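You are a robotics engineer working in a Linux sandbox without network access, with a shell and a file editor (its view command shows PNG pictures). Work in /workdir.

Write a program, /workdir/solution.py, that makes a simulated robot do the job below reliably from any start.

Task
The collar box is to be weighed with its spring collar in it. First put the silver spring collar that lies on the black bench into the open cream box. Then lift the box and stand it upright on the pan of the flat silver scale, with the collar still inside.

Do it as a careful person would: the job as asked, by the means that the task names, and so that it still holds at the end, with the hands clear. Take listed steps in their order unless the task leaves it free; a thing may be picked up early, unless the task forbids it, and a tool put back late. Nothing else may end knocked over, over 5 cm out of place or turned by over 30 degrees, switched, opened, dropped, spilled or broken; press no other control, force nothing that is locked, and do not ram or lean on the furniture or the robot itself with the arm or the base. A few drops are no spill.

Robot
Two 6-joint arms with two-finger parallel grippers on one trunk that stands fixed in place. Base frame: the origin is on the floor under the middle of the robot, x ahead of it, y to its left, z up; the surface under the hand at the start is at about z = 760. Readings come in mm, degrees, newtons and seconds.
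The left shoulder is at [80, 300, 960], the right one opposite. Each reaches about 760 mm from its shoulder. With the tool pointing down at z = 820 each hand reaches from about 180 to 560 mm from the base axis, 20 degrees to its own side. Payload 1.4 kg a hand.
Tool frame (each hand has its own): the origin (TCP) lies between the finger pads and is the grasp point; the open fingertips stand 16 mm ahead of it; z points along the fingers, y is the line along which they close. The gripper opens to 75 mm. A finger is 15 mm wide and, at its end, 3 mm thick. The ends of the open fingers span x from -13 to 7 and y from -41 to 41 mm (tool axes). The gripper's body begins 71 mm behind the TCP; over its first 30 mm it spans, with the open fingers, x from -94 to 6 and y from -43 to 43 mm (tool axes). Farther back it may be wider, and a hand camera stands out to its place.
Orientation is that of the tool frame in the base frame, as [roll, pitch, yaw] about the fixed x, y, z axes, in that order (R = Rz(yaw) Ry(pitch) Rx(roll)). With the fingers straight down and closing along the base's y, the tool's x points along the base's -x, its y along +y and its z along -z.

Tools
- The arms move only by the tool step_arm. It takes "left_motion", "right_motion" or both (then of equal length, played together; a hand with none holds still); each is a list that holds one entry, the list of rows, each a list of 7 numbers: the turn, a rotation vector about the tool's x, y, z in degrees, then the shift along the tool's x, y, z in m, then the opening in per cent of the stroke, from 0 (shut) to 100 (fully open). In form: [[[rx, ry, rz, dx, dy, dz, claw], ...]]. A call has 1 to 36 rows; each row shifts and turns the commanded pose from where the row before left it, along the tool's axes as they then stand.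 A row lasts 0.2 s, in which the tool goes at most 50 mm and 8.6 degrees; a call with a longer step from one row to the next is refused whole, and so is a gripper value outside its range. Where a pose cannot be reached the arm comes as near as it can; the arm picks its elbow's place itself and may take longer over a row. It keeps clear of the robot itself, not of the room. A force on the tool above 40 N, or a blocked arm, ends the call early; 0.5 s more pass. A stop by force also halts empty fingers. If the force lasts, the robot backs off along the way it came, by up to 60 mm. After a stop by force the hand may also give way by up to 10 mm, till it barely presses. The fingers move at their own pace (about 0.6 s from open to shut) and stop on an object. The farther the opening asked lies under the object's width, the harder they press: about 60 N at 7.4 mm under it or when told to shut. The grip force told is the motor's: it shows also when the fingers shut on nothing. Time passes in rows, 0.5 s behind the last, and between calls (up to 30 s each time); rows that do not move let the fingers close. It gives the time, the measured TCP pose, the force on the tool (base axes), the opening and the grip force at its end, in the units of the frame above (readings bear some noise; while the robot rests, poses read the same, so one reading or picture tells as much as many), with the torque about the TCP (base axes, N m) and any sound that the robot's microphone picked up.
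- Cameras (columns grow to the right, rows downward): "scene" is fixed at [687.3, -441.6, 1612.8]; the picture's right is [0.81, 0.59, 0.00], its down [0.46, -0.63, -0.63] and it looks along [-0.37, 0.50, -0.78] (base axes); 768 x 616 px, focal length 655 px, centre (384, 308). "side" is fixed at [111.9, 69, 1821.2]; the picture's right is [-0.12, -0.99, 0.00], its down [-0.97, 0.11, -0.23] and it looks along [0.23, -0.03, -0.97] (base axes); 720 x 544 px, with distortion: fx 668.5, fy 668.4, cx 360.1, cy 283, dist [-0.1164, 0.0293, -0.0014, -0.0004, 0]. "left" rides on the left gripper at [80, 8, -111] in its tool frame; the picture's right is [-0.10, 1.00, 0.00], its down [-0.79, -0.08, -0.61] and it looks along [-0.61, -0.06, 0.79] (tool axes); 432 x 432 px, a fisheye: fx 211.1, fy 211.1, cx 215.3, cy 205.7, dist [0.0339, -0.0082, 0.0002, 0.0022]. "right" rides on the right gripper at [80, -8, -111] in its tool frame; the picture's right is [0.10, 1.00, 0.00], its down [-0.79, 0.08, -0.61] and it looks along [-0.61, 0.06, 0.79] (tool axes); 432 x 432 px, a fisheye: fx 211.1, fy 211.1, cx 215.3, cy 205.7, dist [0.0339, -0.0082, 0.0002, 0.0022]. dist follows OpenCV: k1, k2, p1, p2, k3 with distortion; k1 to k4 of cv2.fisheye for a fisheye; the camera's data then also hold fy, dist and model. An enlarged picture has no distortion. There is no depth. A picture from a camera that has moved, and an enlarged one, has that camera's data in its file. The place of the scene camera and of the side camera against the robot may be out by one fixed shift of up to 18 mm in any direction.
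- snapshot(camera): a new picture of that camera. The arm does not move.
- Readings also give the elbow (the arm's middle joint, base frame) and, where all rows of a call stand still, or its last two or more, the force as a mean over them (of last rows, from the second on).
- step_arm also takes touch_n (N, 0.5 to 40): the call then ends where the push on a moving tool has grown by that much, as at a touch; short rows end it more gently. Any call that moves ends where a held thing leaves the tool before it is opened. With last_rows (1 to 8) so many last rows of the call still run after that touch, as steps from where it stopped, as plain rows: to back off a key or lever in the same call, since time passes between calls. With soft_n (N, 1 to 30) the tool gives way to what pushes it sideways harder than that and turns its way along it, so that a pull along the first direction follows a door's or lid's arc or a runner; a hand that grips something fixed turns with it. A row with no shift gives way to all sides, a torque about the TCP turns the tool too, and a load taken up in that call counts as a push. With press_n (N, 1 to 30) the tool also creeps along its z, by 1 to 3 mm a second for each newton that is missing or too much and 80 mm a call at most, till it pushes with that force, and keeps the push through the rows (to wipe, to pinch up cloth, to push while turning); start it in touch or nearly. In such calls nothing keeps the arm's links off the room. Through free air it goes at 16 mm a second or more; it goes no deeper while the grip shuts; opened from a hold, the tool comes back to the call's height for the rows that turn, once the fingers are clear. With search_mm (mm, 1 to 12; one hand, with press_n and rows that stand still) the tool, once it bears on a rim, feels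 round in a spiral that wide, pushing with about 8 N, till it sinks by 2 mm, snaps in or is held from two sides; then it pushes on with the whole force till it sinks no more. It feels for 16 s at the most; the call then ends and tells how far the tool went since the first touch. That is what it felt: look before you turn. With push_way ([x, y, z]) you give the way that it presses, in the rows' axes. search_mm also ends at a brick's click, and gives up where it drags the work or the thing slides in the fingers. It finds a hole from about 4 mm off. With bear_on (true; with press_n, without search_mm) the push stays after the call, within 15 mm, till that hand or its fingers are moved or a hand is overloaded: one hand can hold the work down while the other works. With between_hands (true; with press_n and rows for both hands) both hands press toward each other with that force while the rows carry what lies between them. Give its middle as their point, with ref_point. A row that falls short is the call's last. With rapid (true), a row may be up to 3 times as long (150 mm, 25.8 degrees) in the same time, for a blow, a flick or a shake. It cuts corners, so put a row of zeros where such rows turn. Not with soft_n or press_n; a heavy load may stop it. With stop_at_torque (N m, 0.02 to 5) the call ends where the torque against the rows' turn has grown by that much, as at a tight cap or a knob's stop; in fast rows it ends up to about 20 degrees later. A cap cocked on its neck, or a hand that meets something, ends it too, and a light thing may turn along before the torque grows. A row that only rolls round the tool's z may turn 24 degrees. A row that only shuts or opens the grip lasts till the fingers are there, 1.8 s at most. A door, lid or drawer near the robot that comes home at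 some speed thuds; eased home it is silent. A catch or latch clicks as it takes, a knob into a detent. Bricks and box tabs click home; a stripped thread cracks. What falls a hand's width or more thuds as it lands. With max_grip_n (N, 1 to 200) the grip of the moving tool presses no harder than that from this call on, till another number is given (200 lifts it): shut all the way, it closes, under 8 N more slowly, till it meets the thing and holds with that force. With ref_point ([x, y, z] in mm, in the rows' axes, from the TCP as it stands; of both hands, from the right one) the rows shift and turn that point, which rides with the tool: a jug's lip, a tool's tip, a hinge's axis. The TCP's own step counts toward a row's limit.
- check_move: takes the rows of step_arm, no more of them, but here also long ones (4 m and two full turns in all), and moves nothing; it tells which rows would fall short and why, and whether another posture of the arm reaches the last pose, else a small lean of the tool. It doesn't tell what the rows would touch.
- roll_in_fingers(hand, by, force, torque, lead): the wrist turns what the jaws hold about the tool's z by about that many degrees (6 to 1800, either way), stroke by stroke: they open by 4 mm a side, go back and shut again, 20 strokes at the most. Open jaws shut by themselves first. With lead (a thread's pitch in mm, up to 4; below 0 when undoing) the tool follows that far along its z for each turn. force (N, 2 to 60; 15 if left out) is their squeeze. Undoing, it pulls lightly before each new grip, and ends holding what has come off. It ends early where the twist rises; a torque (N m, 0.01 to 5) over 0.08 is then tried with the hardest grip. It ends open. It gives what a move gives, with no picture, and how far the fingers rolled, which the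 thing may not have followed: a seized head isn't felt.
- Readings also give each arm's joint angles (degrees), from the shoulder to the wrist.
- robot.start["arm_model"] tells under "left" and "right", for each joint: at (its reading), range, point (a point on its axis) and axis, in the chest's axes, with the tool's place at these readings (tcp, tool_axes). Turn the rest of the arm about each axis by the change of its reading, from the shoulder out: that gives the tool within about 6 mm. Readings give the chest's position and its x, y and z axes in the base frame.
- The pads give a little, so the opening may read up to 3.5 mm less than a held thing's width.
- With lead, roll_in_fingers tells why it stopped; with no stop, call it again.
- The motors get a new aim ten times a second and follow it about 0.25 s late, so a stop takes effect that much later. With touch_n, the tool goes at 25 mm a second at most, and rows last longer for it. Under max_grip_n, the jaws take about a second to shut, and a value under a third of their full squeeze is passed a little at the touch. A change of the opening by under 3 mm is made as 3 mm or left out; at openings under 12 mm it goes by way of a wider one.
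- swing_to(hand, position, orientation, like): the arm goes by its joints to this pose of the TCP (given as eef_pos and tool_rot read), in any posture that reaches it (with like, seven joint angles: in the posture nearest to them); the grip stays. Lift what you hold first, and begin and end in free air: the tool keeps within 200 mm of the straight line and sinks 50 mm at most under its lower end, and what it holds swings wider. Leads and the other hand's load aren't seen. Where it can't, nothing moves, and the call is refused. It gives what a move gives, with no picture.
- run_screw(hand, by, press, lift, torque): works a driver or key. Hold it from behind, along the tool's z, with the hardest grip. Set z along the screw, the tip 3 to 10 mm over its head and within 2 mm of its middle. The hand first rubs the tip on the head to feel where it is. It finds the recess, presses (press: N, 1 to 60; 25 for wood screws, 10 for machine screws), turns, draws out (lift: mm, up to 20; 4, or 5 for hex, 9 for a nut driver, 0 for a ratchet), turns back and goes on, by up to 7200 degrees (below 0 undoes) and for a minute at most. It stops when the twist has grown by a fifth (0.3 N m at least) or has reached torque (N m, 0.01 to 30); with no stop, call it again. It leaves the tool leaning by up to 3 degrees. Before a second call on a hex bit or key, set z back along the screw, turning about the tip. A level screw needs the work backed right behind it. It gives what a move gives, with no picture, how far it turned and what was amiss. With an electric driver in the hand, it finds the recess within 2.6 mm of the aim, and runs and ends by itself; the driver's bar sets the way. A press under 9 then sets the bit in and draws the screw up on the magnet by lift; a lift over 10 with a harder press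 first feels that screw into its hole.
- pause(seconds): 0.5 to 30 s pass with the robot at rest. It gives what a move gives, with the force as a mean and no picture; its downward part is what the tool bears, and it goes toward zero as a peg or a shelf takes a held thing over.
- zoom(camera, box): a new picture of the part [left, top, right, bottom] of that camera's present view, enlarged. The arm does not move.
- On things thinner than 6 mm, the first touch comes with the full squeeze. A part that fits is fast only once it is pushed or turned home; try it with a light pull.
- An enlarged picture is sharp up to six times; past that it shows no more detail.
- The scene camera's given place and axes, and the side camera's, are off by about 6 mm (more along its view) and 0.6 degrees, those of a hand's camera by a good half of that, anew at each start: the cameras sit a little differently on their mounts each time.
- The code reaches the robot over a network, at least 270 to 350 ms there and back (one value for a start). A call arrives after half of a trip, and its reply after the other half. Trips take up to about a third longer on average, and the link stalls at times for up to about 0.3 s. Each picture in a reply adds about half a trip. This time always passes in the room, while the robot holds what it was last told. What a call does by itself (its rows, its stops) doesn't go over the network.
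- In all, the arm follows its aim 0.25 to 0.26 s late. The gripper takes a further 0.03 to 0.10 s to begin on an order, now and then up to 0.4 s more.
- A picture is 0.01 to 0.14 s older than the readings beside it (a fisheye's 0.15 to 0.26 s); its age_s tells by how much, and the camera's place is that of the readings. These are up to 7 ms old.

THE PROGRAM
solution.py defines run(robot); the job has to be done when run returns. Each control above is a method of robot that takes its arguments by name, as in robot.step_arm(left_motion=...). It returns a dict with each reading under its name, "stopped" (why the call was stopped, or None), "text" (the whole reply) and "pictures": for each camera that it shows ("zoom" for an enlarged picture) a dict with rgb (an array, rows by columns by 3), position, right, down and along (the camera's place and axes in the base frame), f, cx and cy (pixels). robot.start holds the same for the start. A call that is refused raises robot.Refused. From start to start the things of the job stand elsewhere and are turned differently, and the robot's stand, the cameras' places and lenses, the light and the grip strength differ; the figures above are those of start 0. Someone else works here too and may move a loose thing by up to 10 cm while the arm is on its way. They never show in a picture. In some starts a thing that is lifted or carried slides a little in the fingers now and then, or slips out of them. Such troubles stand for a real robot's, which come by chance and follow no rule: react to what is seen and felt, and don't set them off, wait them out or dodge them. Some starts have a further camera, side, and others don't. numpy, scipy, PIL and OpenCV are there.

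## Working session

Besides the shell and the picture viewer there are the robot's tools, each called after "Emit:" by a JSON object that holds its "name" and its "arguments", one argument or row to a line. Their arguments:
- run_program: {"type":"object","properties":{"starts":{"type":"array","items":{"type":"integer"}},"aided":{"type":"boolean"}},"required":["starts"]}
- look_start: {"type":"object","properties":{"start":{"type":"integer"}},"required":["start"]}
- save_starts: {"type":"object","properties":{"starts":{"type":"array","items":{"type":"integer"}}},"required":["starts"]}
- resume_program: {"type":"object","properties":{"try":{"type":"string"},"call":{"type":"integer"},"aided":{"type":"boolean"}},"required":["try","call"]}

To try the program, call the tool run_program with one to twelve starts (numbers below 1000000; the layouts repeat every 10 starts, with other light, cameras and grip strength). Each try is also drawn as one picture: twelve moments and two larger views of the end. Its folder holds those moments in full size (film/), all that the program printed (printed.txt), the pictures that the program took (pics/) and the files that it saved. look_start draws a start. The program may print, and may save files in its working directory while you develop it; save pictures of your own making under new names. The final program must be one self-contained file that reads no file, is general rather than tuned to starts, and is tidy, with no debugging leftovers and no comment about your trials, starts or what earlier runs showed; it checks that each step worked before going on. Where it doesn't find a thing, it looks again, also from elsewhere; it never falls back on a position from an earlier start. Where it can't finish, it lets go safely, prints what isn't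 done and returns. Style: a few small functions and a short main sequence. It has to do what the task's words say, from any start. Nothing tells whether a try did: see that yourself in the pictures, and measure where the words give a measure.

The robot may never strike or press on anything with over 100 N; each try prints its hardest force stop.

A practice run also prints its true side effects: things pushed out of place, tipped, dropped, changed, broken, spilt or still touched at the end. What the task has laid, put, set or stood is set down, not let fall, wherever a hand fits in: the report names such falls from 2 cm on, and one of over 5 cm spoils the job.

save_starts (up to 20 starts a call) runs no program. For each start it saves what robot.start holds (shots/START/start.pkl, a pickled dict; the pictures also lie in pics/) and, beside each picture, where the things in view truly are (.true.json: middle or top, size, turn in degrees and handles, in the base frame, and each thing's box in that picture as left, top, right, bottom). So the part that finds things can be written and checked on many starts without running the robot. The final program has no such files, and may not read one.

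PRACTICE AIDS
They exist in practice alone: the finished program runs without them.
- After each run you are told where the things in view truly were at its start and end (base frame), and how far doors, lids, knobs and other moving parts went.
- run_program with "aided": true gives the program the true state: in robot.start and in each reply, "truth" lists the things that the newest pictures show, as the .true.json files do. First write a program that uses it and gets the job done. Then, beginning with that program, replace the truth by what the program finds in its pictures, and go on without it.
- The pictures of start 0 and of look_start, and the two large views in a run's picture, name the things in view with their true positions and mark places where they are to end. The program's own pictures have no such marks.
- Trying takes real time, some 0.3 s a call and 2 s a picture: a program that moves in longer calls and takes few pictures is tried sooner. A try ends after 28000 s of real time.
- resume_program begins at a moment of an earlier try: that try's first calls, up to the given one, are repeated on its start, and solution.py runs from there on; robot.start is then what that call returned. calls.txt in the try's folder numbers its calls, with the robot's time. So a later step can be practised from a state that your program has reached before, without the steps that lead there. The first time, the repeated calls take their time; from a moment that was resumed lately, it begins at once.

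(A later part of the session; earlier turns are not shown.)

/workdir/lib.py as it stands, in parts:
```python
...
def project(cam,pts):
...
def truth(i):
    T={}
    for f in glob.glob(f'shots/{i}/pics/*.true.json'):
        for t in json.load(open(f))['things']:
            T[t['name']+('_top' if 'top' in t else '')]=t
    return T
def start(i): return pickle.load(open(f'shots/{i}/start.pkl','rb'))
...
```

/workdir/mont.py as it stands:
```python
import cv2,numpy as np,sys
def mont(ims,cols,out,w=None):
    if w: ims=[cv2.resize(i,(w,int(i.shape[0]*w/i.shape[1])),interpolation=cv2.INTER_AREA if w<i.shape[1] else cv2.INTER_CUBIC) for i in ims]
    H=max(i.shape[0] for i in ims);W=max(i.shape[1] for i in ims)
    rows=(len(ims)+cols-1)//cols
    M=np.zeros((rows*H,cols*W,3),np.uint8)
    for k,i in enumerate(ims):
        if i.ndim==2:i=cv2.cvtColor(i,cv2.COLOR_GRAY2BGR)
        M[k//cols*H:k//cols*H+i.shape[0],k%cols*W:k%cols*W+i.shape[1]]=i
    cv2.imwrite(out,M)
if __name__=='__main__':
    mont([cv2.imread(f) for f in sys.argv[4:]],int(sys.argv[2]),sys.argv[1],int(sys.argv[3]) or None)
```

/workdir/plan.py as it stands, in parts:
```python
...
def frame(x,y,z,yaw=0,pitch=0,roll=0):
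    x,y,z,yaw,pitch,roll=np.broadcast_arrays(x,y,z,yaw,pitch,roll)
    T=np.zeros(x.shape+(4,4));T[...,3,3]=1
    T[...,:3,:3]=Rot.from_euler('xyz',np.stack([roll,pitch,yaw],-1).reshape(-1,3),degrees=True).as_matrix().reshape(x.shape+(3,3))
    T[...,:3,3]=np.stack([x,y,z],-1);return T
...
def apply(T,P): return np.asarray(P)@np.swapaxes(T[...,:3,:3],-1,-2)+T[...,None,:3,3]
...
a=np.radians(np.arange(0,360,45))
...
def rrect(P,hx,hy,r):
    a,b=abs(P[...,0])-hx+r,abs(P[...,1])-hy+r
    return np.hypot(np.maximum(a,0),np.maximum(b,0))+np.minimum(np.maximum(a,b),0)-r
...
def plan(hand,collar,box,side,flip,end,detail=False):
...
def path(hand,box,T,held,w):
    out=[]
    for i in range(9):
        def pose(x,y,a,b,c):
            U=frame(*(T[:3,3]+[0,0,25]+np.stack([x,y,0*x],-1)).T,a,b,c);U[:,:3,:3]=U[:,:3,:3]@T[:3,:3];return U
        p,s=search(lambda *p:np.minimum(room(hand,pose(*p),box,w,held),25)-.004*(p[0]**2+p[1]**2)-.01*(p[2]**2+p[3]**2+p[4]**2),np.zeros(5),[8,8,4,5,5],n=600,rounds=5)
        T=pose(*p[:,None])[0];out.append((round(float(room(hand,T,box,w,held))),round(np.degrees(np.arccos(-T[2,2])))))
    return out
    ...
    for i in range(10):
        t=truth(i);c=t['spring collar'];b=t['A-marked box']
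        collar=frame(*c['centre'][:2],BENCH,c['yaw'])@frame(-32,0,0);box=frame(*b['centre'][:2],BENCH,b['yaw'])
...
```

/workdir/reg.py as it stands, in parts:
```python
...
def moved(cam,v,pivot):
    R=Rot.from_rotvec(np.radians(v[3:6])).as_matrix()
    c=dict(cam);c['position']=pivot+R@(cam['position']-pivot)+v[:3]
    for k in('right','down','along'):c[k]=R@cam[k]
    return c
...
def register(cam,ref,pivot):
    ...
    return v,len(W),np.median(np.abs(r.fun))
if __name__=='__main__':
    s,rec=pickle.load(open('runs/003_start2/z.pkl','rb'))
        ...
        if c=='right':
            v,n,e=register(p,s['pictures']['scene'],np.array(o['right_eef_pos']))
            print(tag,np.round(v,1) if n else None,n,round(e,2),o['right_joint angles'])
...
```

```bash
cd /workdir; cut -c1-130 runs/004_start2/log.txt | grep -v "^left.* w 5[0-9]" ; python3 -c "
from lib import *
s,rec=pickle.load(open('runs/004_start2/z.pkl','rb'))
ims=[p['rgb'][:,:,::-1] for tag,c,p,o,_ in rec if tag=='z']+[p['rgb'][:,:,::-1] for tag,c,p,o,_ in rec if c=='left'][3:6]
mont(ims,3,'v/c.png',480)
"
```

```text
   BOX start [476.0, 19.0, 848.0] 180.0 0 [760.0, 937.0] [0.01, 0.02, -0.02]
shut 10.6 57.2 [-4.7, 2.0, 0.1]
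   BOX shut [476.0, 18.0, 850.0] 179.0 1 [760.0, 939.0] [-0.26, -0.14, -0.03]
left [477. 111. 982.] err [-3.2  3.6 -8.7] [ 1.9  1.2 -0.2] F [4.9, -3.6, 0.8] w 10.9 0.5  
   BOX up1 [476.0, 39.0, 863.0] -178.0 11 [758.0, 969.0] [0.17, 0.12, 0.0]
left [477. 111. 982.] err [-2.7  1.9 -7.3] [ 1.3  1.3 -0.3] F [1.5, -0.4, 0.8] w 0.0 40.9 stopped in row 1 (left hand): the held t
   BOX up2 [471.0, 42.0, 848.0] 180.0 0 [760.0, 937.0] [0.02, 0.03, 0.02]
left [477. 126. 982.] err [-0.9 -0.6 -6.5] [ 0.7  1.  -0.1] F [3.9, -2.2, 2.1] w 0.0 41.5  
left [477. 111. 982.] err [0.9 1.5 4.5] [-0.7 -0.6 -0. ] F [2.7, -1.2, 0.0] w 0.0 41.0  
   BOX later [471.0, 42.0, 848.0] 180.0 0 [760.0, 937.0] [0.01, 0.01, -0.03]
left [477. 111. 932.] err [ 0.5 -1.1  4.8] [-0.4 -0.6 -0.2] F [2.7, -1.1, 2.5] w 0.0 40.7  
   BOX down [471.0, 42.0, 848.0] 180.0 0 [760.0, 937.0] [0.02, 0.14, 0.01]
   BOX open [471.0, 47.0, 852.0] 179.0 3 [759.0, 945.0] [0.09, 0.08, -0.05]
   BOX start [471.0, 46.0, 848.0] 180.0 0 [760.0, 937.0] [-0.07, -0.05, 0.05]
shut 10.1 57.8 [0.3, 0.4, 1.9]
   BOX shut [472.0, 44.0, 850.0] 179.0 1 [759.0, 941.0] [-0.35, 0.04, 0.05]
left [472. 135. 973.] err [ -6.4   7.5 -14.6] [ 3.   2.3 -0.2] F [-4.9, 1.8, -5.7] w 9.8 56.9  
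   BOX up1 [463.0, 60.0, 877.0] 179.0 7 [772.0, 982.0] [0.15, -0.08, 0.01]
left [472. 135. 973.] err [-0.8  2.3 -7.4] [ 1.2  1.3 -0.5] F [1.5, -1.3, -2.3] w 9.8 56.9  
   BOX up2 [469.0, 52.0, 886.0] 179.0 6 [786.0, 987.0] [0.28, 0.03, -0.03]
left [472. 150. 973.] err [ 1.1 -1.8  0.4] [ 0.1 -0.2  0.2] F [5.7, -3.1, 0.1] w 9.8 56.7  
left [472. 135. 973.] err [-1.1  2.6  5.6] [-0.2 -0.7 -0.1] F [-5.2, 3.3, -4.7] w 9.8 56.8  
   BOX later [473.0, 51.0, 901.0] 180.0 4 [804.0, 999.0] [0.21, 0.0, -0.04]
left [472. 135. 923.] err [ 1.8 -1.7  8.8] [-0.3 -0.7 -0.3] F [3.4, 0.1, 2.0] w 9.8 57.1  
   BOX down [476.0, 48.0, 855.0] 179.0 4 [758.0, 952.0] [0.08, 0.3, -0.09]
   BOX open [477.0, 54.0, 848.0] 179.0 0 [760.0, 937.0] [0.09, 0.07, -0.03]
   BOX start [477.0, 54.0, 848.0] 179.0 0 [760.0, 937.0] [-0.12, -0.07, 0.04]
shut 8.9 57.0 [-2.4, 0.3, 2.7]
   BOX shut [479.0, 50.0, 851.0] 178.0 2 [759.0, 943.0] [-0.59, -0.04, 0.05]
left [482. 139. 959.] err [-10.2  10.  -20.3] [ 4.3  3.2 -0.8] F [-4.7, 2.4, -4.4] w 8.5 57.3  
   BOX up1 [466.0, 69.0, 870.0] 178.0 9 [761.0, 980.0] [0.13, -0.04, 0.03]
left [482. 139. 959.] err [ -2.6   1.7 -10.1] [ 1.2  1.6 -0.4] F [-1.8, 0.5, -4.0] w 13.8 0.5  
   BOX up2 [476.0, 57.0, 880.0] 178.0 6 [780.0, 979.0] [0.07, 0.0, -0.05]
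left [482. 154. 959.] err [ 2.7 -1.2  4. ] [-0.1 -0.5  0.5] F [7.9, -3.7, 0.8] w 9.1 57.1  
left [482. 139. 959.] err [-1.5  2.8  3. ] [-0.2 -0.4 -0.4] F [1.7, 0.6, -2.9] w 9.1 57.4  
   BOX later [474.0, 55.0, 889.0] 178.0 5 [786.0, 991.0] [0.18, 0.01, -0.02]
left [482. 139. 909.] err [ 5.  -2.3 17.1] [-0.8 -1.7 -0.1] F [-0.1, 0.4, 2.4] w 9.8 57.2  
   BOX down [483.0, 51.0, 855.0] 178.0 4 [758.0, 952.0] [-0.01, 0.04, -0.11]
   BOX open [481.0, 55.0, 848.0] 178.0 0 [760.0, 937.0] [0.04, -0.06, 0.0]
```

View /workdir/v/c.png

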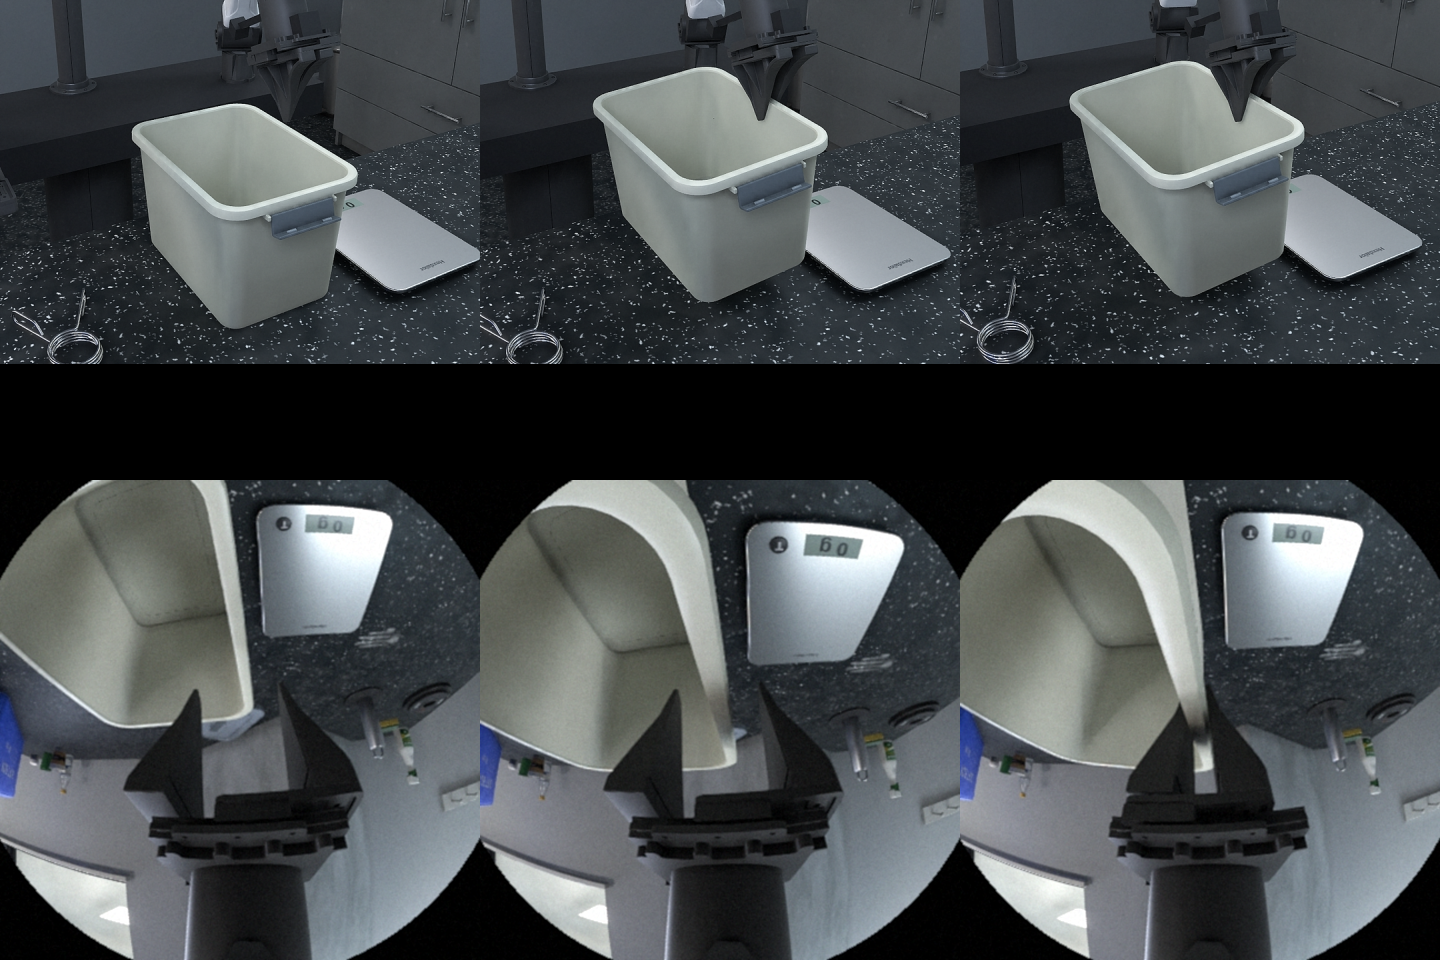

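Emit:
{"name": "save_starts", "arguments": {
  "starts": [20,21,22,23,24,25,26,27,28,29,30,31,32,33,34,35,36,37,38,39]
}}

```text
shots/20: start.pkl, pics/000_scene.true.json, pics/000_right.true.json, pics/000_left.true.json, pics/000_side.true.json
shots/21: start.pkl, pics/000_scene.true.json, pics/000_right.true.json, pics/000_left.true.json, pics/000_side.true.json
shots/22: start.pkl, pics/000_scene.true.json, pics/000_right.true.json, pics/000_left.true.json, pics/000_side.true.json
shots/23: start.pkl, pics/000_scene.true.json, pics/000_right.true.json, pics/000_left.true.json, pics/000_side.true.json
shots/24: start.pkl, pics/000_scene.true.json, pics/000_right.true.json, pics/000_left.true.json, pics/000_side.true.json
shots/25: start.pkl, pics/000_scene.true.json, pics/000_right.true.json, pics/000_left.true.json, pics/000_side.true.json
shots/26: start.pkl, pics/000_scene.true.json, pics/000_right.true.json, pics/000_left.true.json, pics/000_side.true.json
shots/27: start.pkl, pics/000_scene.true.json, pics/000_right.true.json, pics/000_left.true.json, pics/000_side.true.json
shots/28: start.pkl, pics/000_scene.true.json, pics/000_right.true.json, pics/000_left.true.json, pics/000_side.true.json
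shots/29: start.pkl, pics/000_scene.true.json, pics/000_right.true.json, pics/000_left.true.json, pics/000_side.true.json
shots/30: start.pkl, pics/000_scene.true.json, pics/000_right.true.json, pics/000_left.true.json, pics/000_side.true.json
shots/31: start.pkl, pics/000_scene.true.json, pics/000_right.true.json, pics/000_left.true.json, pics/000_side.true.json
shots/32: start.pkl, pics/000_scene.true.json, pics/000_right.true.json, pics/000_left.true.json, pics/000_side.true.json
shots/33: start.pkl, pics/000_scene.true.json, pics/000_right.true.json, pics/000_left.true.json, pics/000_side.true.json
shots/34: start.pkl, pics/000_scene.true.json, pics/000_right.true.json, pics/000_left.true.json, pics/000_side.true.json
shots/35: start.pkl, pics/000_scene.true.json, pics/000_right.true.json, pics/000_left.true.json, pics/000_side.true.json
shots/36: start.pkl, pics/000_scene.true.json, pics/000_right.true.json, pics/000_left.true.json, pics/000_side.true.json
shots/37: start.pkl, pics/000_scene.true.json, pics/000_right.true.json, pics/000_left.true.json, pics/000_side.true.json
shots/38: start.pkl, pics/000_scene.true.json, pics/000_right.true.json, pics/000_left.true.json, pics/000_side.true.json
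shots/39: start.pkl, pics/000_scene.true.json, pics/000_right.true.json, pics/000_left.true.json, pics/000_side.true.json
```

```bash
cd /workdir
cat > see.py <<'E'
import cv2
import numpy as np
from scipy.spatial.transform import Rotation as Rot
from plan import frame,apply,inv,search,rrect
from lib import project
BENCH=760.

def outline(half_x, half_y, radius, z, at=(0, 0), step=8):
    """Short edge pieces (start and end points) round a rounded rectangle."""
    turn = np.radians(np.r_[0:90:9j, 90:180:9j, 180:270:9j, 270:360:9j, 0])
    corner = np.repeat([[1, 1], [-1, 1], [-1, -1], [1, -1], [1, 1]], [9, 9, 9, 9, 1], 0)
    line = corner * [half_x - radius, half_y - radius] + radius * np.c_[np.cos(turn), np.sin(turn)] + at
    run = np.r_[0, np.cumsum(np.linalg.norm(np.diff(line, axis=0), axis=1))]
    s = np.arange(0, run[-1] - 1, step)[:, None] + [0, 1]
    return np.stack([np.interp(s, run, line[:, 0]), np.interp(s, run, line[:, 1]), z + 0 * s], -1)

def spoke(angle, near, far, z, step=5):
    r = np.arange(near, far, step)[:, None] + [0, 1]
    return np.stack([r * np.cos(np.radians(angle)), r * np.sin(np.radians(angle)), z + 0 * r], -1)

BOX=np.vstack([outline(135,97.5,35,175),outline(126,88.5,27,175)])
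SCALE=np.vstack([outline(109,84,17,17,step=6),outline(12,30,1,17,(-86,0),6),outline(9,9,9,17,(-86,-55),6)])
COLLAR=np.vstack([outline(27.5,27.5,27.5,z,step=8) for z in(6,17)]+[spoke(a,35,102,z) for a in(-26.5,26.5) for z in(6,17)])

def edge_field(grey, blur):
    """Edge directions as doubled-angle vectors, of length near 1 on a clean edge."""
    grey = cv2.GaussianBlur(grey, (0, 0), .6)
    gx, gy = cv2.Sobel(grey, -1, 1, 0) / 8, cv2.Sobel(grey, -1, 0, 1) / 8
    parts = cv2.GaussianBlur(np.dstack([gx * gx - gy * gy, 2 * gx * gy, gx * gx + gy * gy]), (0, 0), blur)
    return parts[..., :2] / (parts[..., 2:] + EPS)
EPS=.02
def grey(pic): return np.sqrt(pic['rgb'].astype(np.float32).mean(2))
def from_above(pic,image,corner,shape,mm,z):
    x,y=np.meshgrid(corner[0]+mm*np.arange(shape[0]),corner[1]+mm*np.arange(shape[1]))
    return cv2.remap(image,project(pic,np.dstack([x,y,z+0*x])).astype(np.float32),None,cv2.INTER_LINEAR,borderMode=cv2.BORDER_REPLICATE)
def sweep(pic,model,area,mm,z=BENCH,turns=360,top=4):
    pad=int(np.linalg.norm(model[...,:2],axis=-1).max()/mm)+2
    lo=np.array(area[0],float);size=((np.array(area[1])-lo)/mm).astype(int)+1
    g=grey(pic)
    fields={h:edge_field(from_above(pic,g,lo-pad*mm,size+2*pad,mm,z+h),.9) for h in set(model[:,0,2])}
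    best=np.full(size[::-1],-1.);yaws=np.zeros_like(best)
    for yaw in np.arange(0,turns,100/pad):
        P=apply(frame(0,0,0,yaw),model)/mm;d=P[:,1]-P[:,0];a=2*np.arctan2(d[:,0],-d[:,1]);s=0
        ij=np.round(P[:,0,:2]).astype(int)+pad
        for h,f in fields.items():
            k=model[:,0,2]==h;t=np.zeros((2*pad+1,2*pad+1,2),np.float32)
            np.add.at(t,(ij[k,1],ij[k,0]),np.c_[np.cos(a[k]),np.sin(a[k])])
            s=s+cv2.matchTemplate(f,t,cv2.TM_CCORR)/len(model)
        yaws[s>best]=yaw;best=np.maximum(best,s)
    out=[]
    for _ in range(top):
        i,j=np.unravel_index(best.argmax(),best.shape);out.append((round(best[i,j],2),lo[0]+mm*j,lo[1]+mm*i,yaws[i,j]))
        cv2.circle(best,(int(j),int(i)),int(30/mm),-1,-1)
    return out
if __name__=='__main__':
    from lib import *
    import time,sys
    area=((250,-600),(800,600))
    for i in range(40):
        s=start(i);t=truth(i);pic=s['pictures']['scene'];line=f'{i:2d} '+('S' if 'side' in s['pictures'] else '-')
        t0=time.time()
        for name,model,mm,turns in(('A-marked box',BOX,4,180),('kitchen scale',SCALE,3,360),('spring collar',COLLAR,2.5,360)):
            r=sweep(pic,model,area,mm,turns=turns);q=t[name];c=np.array(q['centre'][:2]);yaw=q['yaw']+(90 if 'scale' in name else 0)
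            if 'collar' in name:c-=32*np.array([np.cos(np.radians(yaw)),np.sin(np.radians(yaw))])
            line+=f' | {r[0][0]:.2f} {r[1][0]:.2f} {r[0][1]-c[0]:4.0f} {r[0][2]-c[1]:4.0f} {(r[0][3]-yaw+turns/2)%turns-turns/2:4.0f}'
        print(line,round(time.time()-t0,1),flush=True)
E
python3 see.py
```

```text
 0 S | 0.93 0.60   -2   12   -2 | 0.54 0.52   51  -68 -180 | 0.84 0.53    6   12    1 4.2
 1 S | 0.95 0.55   10    3   -1 | 0.88 0.59   14    3    0 | 0.76 0.56    9    4    0 4.2
 2 S | 0.95 0.57   14    1    0 | 0.54 0.51   17    3    0 | 0.55 0.50   15    5   -1 4.2
 3 S | 0.93 0.51    5    0    1 | 0.66 0.60    5    6    0 | 0.80 0.46    4   10   -6 4.1
 4 S | 0.93 0.62   -6   -1    0 | 0.52 0.52 -158 -132   91 | 0.54 0.50  -17    2   -2 4.2
 5 S | 0.93 0.52    2  -10    0 | 0.56 0.51   -5   -7    0 | 0.67 0.55    2   -2   -6 4.3
 6 S | 0.95 0.56  -11   -3    0 | 0.83 0.47   -8   -1    0 | 0.65 0.53  -14    1   -5 4.2
 7 S | 0.90 0.50  -17   -9    0 | 0.76 0.63  -17  -11    0 | 0.76 0.47  -22    6    4 4.2
 8 S | 0.93 0.56  -16    2    0 | 0.63 0.55  -15    5    0 | 0.80 0.45  -19    6   -2 4.3
 9 S | 0.94 0.70   -7    1    1 | 0.86 0.53   -9    2    0 | 0.70 0.49  -19    4   -4 4.2
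10 S | 0.79 0.60    2    0    1 | 0.64 0.51    3    4    0 | 0.50 0.47 -112  237  -85 4.0
11 S | 0.92 0.52    2   15   -1 | 0.80 0.56    2   18    0 | 0.81 0.49    9   17   -2 4.1
12 S | 0.95 0.56  -10  -11    0 | 0.70 0.61   -4   -9    0 | 0.75 0.51  -10   -5   -6 4.0
13 S | 0.94 0.52    9   -4    1 | 0.63 0.54    8    0    0 | 0.84 0.48   12    5   -3 4.0
14 S | 0.92 0.59   22   -1    0 | 0.58 0.56 -128 -138   91 | 0.64 0.52   18   15   -2 4.0
15 S | 0.93 0.51  -14    6    0 | 0.72 0.56  -14    8    0 | 0.52 0.51 -238  696   84 4.0
16 S | 0.95 0.54    9   -7    0 | 0.62 0.57    7   -7    2 | 0.54 0.50   11   -9   -0 3.9
17 S | 0.94 0.52   -5  -17    0 | 0.86 0.61   -2  -14    0 | 0.83 0.48  -12   -4   -1 4.0
18 S | 0.95 0.54    0   -6    0 | 0.61 0.56    6   -4 -180 | 0.77 0.53    3    4   -2 3.9
19 S | 0.93 0.54    5  -15    1 | 0.61 0.57    3  -13    0 | 0.72 0.51    1   -3   -1 3.9
20 S | 0.77 0.45   18    4   -2 | 0.58 0.46   18    7    0 | 0.57 0.52  276 -408  151 3.9
21 S | 0.92 0.52   -6   -9   -1 | 0.66 0.55   -1   -6    0 | 0.83 0.46    6    4    5 4.3
22 S | 0.96 0.58   14   -3    0 | 0.78 0.61   14   -3    0 | 0.66 0.49   12   -2   -4 4.0
23 S | 0.94 0.59    9    8   -2 | 0.57 0.54  -37 -114   96 | 0.81 0.48    9   18   -3 4.0
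24 S | 0.93 0.54    6  -21    0 | 0.58 0.51   19 -174   91 | 0.56 0.45    1   -8   -2 3.9
25 S | 0.91 0.61   -6   -2    0 | 0.78 0.54   -8    2    2 | 0.67 0.46   -6   -4   -2 3.9
26 S | 0.93 0.58    1    1    0 | 0.78 0.55    4   -1    0 | 0.72 0.52    1    1   -5 3.8
27 S | 0.92 0.50    3   15    0 | 0.67 0.49   10   19    0 | 0.83 0.52    1   26    4 3.9
28 S | 0.89 0.60  -21    1    0 | 0.61 0.50  -18    5    0 | 0.82 0.56  -22   11   -2 4.0
29 S | 0.95 0.59   -7    1    1 | 0.87 0.56   -3    2    0 | 0.68 0.43  -17    4   -4 4.0
30 S | 0.93 0.56  -18   -8    1 | 0.53 0.49   54 -137   96 | 0.79 0.46  -14   -0    1 4.1
31 S | 0.91 0.52  -14   -5   -1 | 0.65 0.55  -10   -3    0 | 0.75 0.47  -14    7    0 4.0
32 S | 0.95 0.58   18   -3    0 | 0.85 0.61   14   -6    0 | 0.73 0.51   15   10    1 3.9
33 S | 0.93 0.54   13    0   -2 | 0.53 0.52   23    0 -180 | 0.83 0.49   12    8   -6 3.9
34 S | 0.95 0.55   -6   -9    0 | 0.77 0.48   -8   -9    0 | 0.54 0.46  -12   -5   -2 3.8
35 S | 0.89 0.54    2    2    0 | 0.74 0.54    4   11    0 | 0.54 0.51 -141  223 -133 3.9
36 S | 0.93 0.52    9    5    0 | 0.68 0.62   10    5    0 | 0.63 0.49    6    9   -0 4.0
37 S | 0.93 0.51  -13   -1    0 | 0.89 0.56  -14   -2    0 | 0.66 0.57  -17    1    4 4.0
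38 S | 0.95 0.58  -20   -2    0 | 0.59 0.48  -21   -4    0 | 0.69 0.45  -22    4    0 3.9
39 S | 0.94 0.70  -11    5    1 | 0.83 0.52  -18    8    0 | 0.54 0.52  143  334   77 3.9
```

```bash
cd /workdir; cat > see2.py <<'E'
from see import *
import see
from lib import *
import reg
def hidden_by(box,eye,P):
    Q=apply(inv(box),P.reshape(-1,3));e=apply(inv(box),[eye])[0];out=np.zeros(len(Q),bool)
    for h in (10,45,80,115,150,177):
        k=(h-Q[:,2:])/(e[2]-Q[:,2:]);out|=(k[:,0]<1)&(rrect(Q+k*(e-Q),120+h/8,82+h/9,30)<0)
    return out.reshape(P.shape[:-1])
def visible(pic,P,box):
    uv=project(pic,P);H,W=pic['rgb'].shape[:2];d=P-pic['position']
    ok=(uv>2).all(-1)&(uv<[W-3,H-3]).all(-1)&(d@pic['along']>0)
    if pic.get('model')=='fisheye':
        ok&=(np.hypot(uv[...,0]-216,uv[...,1]-216)<245)&(np.linalg.norm(d,axis=-1)<2.8*-d[...,2])
        u,v=abs(uv[...,0]-216),uv[...,1]
        ok&=~(((v>265)&(u<145))|((u>48)&(v>170+(u-60)*1.0)&(u<145)))
    if box is not None: ok&=~hidden_by(box,pic['position'],P)
    return ok
def sweep(pic,model,weight,area,mm,box,z=BENCH,turns=360,blur=.9,prior=.7):
    pad=int(np.linalg.norm(model[...,:2],axis=-1).max()/mm)+2
    lo=np.array(area[0],float);size=((np.array(area[1])-lo)/mm).astype(int)+1
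    g=grey(pic);fields={}
    x,y=np.meshgrid(lo[0]+mm*np.arange(-pad,size[0]+pad),lo[1]+mm*np.arange(-pad,size[1]+pad))
    for h in set(model[:,0,2]):
        P=np.dstack([x,y,z+h+0*x]);im=cv2.remap(g,project(pic,P).astype(np.float32),None,cv2.INTER_LINEAR,borderMode=cv2.BORDER_REPLICATE)
        f=edge_field(im,blur);f[~visible(pic,P,box)]=0;fields[h]=f
    best=np.full(size[::-1],-1.);yaws=np.zeros_like(best)
    for yaw in np.arange(0,turns,120/pad):
        P=apply(frame(0,0,0,yaw),model)/mm;d=P[:,1]-P[:,0];a=2*np.arctan2(d[:,0],-d[:,1]);s=0
        ij=np.round(P[:,0,:2]).astype(int)+pad
        for h,f in fields.items():
            k=model[:,0,2]==h;t=np.zeros((2*pad+1,2*pad+1,2),np.float32)
            np.add.at(t,(ij[k,1],ij[k,0]),np.c_[np.cos(a[k]),np.sin(a[k])]*weight[k,None])
            s=s+cv2.matchTemplate(f,t,cv2.TM_CCORR)/weight[weight>0].sum()
        yaws[s>best]=yaw;best=np.maximum(best,s)
    return best,yaws,x[pad:-pad,pad:-pad],y[pad:-pad,pad:-pad]
def M(pos,neg=(),w=.5):
    return np.vstack(list(pos)+list(neg)),np.r_[np.ones(sum(map(len,pos))),-w*np.ones(sum(map(len,neg)))]
area=((250,-560),(760,480))
import os
if os.path.exists('cache.pkl'): D=pickle.load(open('cache.pkl','rb'))
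else:
    D=[]
    for i in range(40):
        s=start(i);t=truth(i);pic=s['pictures']['scene']
        r=see.sweep(pic,BOX,area,4,turns=180)[0];box=frame(r[1],r[2],BENCH,r[3]);off=np.array(r[1:3])-t['A-marked box']['centre'][:2]
        pics={'scene':pic}
        for h in('left','right'):
            p=np.array(s[h+'_eef_pos']);v,n,e=reg.register(s['pictures'][h],pic,p)
            if n: pics[h]=reg.moved(s['pictures'][h],v,p)
        D.append((i,t,box,off,pics))
    pickle.dump(D,open('cache.pkl','wb'))
def ev(name,mw,mm,cam,idx=range(0,40),**k):
    T=[];F=[];Wh=[]
    for i,t,box,off,pics in [D[j] for j in idx]:
        if cam not in pics: continue
        best,yaws,x,y=sweep(pics[cam],*mw,area,mm,box,**k)
        q=t[name];c=np.array(q['centre'][:2])+off;yaw=q['yaw']
        if 'collar' in name:c-=32*np.array([np.cos(np.radians(yaw)),np.sin(np.radians(yaw))])
        d=np.hypot(x-c[0],y-c[1]);T.append(best[d<16].max());b=np.where(d>35,best,-1);F.append(b.max());j=b.argmax();Wh.append((i,x.flat[j],y.flat[j],yaws.flat[j]))
    T=np.array(T);F=np.array(F)
    print(cam,'true',np.round(np.percentile(T,[10,25,50,90]),2),'false',np.round(np.percentile(F,[50,90,100]),2),'wins',(T>F).sum(),'clear',(T>F.max()).sum(),'of',len(T),flush=True)
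    return T,F,Wh
if __name__=='__main__':
    import sys
    ring=lambda r,zs,st=8:[outline(r,r,r,z,step=st) for z in zs]
    sp=lambda A,zs,st=5,r0=35:[spoke(s*a,r0,102,z,st) for a in A for s in(-1,1) for z in zs]
    sh=lambda L,d:[p+[0,d,0] for p in L]
    idx=range(0,40,2)if sys.argv[1]=='c' else range(0,40,2)
    if sys.argv[1]=='c':
      for tag,mw,k in [('plain',M(ring(27.5,[11],4)+sp([26.5],[11],3)),{}),
        ('neg',M(ring(27.5,[11],4)+sp([26.5],[11],3),ring(44,[11],6)+sh(sp([26.5],[11],6),16)+sh(sp([26.5],[11],6),-16),.8),{}),
        ('neg blur1.5',M(ring(27.5,[11],4)+sp([26.5],[11],3),ring(44,[11],6)+sh(sp([26.5],[11],6),16)+sh(sp([26.5],[11],6),-16),.8),dict(blur=1.5)),
        ('ringheavy',M(ring(27.5,[11],2.5)+sp([26.5],[11],4),ring(44,[11],4)+sh(sp([26.5],[11],8),16)+sh(sp([26.5],[11],8),-16),.6),dict(blur=1.2))]:
        print(tag);ev('spring collar',mw,2.5,'scene',idx,**k);ev('spring collar',mw,2.5,'right',idx,**k)
    else:
      pos=[outline(109,84,17,17,step=6),outline(12,30,1,17,(-86,0),6),outline(9,9,9,17,(-86,-55),6)]
      for tag,mw,k in [('plain',M(pos),{}),('neg',M(pos,[outline(122,97,30,17,step=6)],.6),{}),('neg blur',M(pos,[outline(122,97,30,17,step=6)],.6),dict(blur=1.4))]:
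        print(tag);ev('kitchen scale',mw,3,'scene',idx,**k);ev('kitchen scale',mw,3,'left',idx,**k)
E
export OMP_NUM_THREADS=1; python3 -c "import see2"; (python3 see2.py c > c.txt &  python3 see2.py s > s.txt; wait); cat c.txt s.txt
```

```text
plain
scene true [0.57 0.62 0.73 0.83] false [0.46 0.53 0.55] wins 19 clear 18 of 20
right true [0.08 0.36 0.43 0.85] false [0.4  0.44 0.45] wins 13 clear 8 of 20
neg
scene true [0.57 0.62 0.67 0.83] false [0.5  0.59 0.63] wins 19 clear 14 of 20
right true [0.07 0.29 0.39 0.81] false [0.4  0.52 0.54] wins 11 clear 8 of 20
neg blur1.5
scene true [0.5  0.52 0.58 0.73] false [0.45 0.53 0.57] wins 18 clear 11 of 20
right true [0.06 0.25 0.35 0.73] false [0.38 0.45 0.47] wins 11 clear 8 of 20
ringheavy
scene true [0.57 0.62 0.66 0.81] false [0.46 0.52 0.53] wins 20 clear 19 of 20
right true [0.04 0.23 0.34 0.81] false [0.35 0.47 0.5 ] wins 11 clear 8 of 20
plain
scene true [0.46 0.53 0.65 0.79] false [0.38 0.42 0.43] wins 20 clear 19 of 20
left true [0.49 0.55 0.62 0.68] false [0.38 0.41 0.44] wins 20 clear 20 of 20
neg
scene true [0.45 0.5  0.58 0.68] false [0.37 0.41 0.42] wins 20 clear 19 of 20
left true [0.43 0.47 0.55 0.62] false [0.36 0.41 0.45] wins 20 clear 15 of 20
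neg blur
scene true [0.43 0.46 0.49 0.59] false [0.35 0.4  0.41] wins 19 clear 18 of 20
left true [0.36 0.41 0.45 0.51] false [0.33 0.38 0.41] wins 20 clear 15 of 20
```

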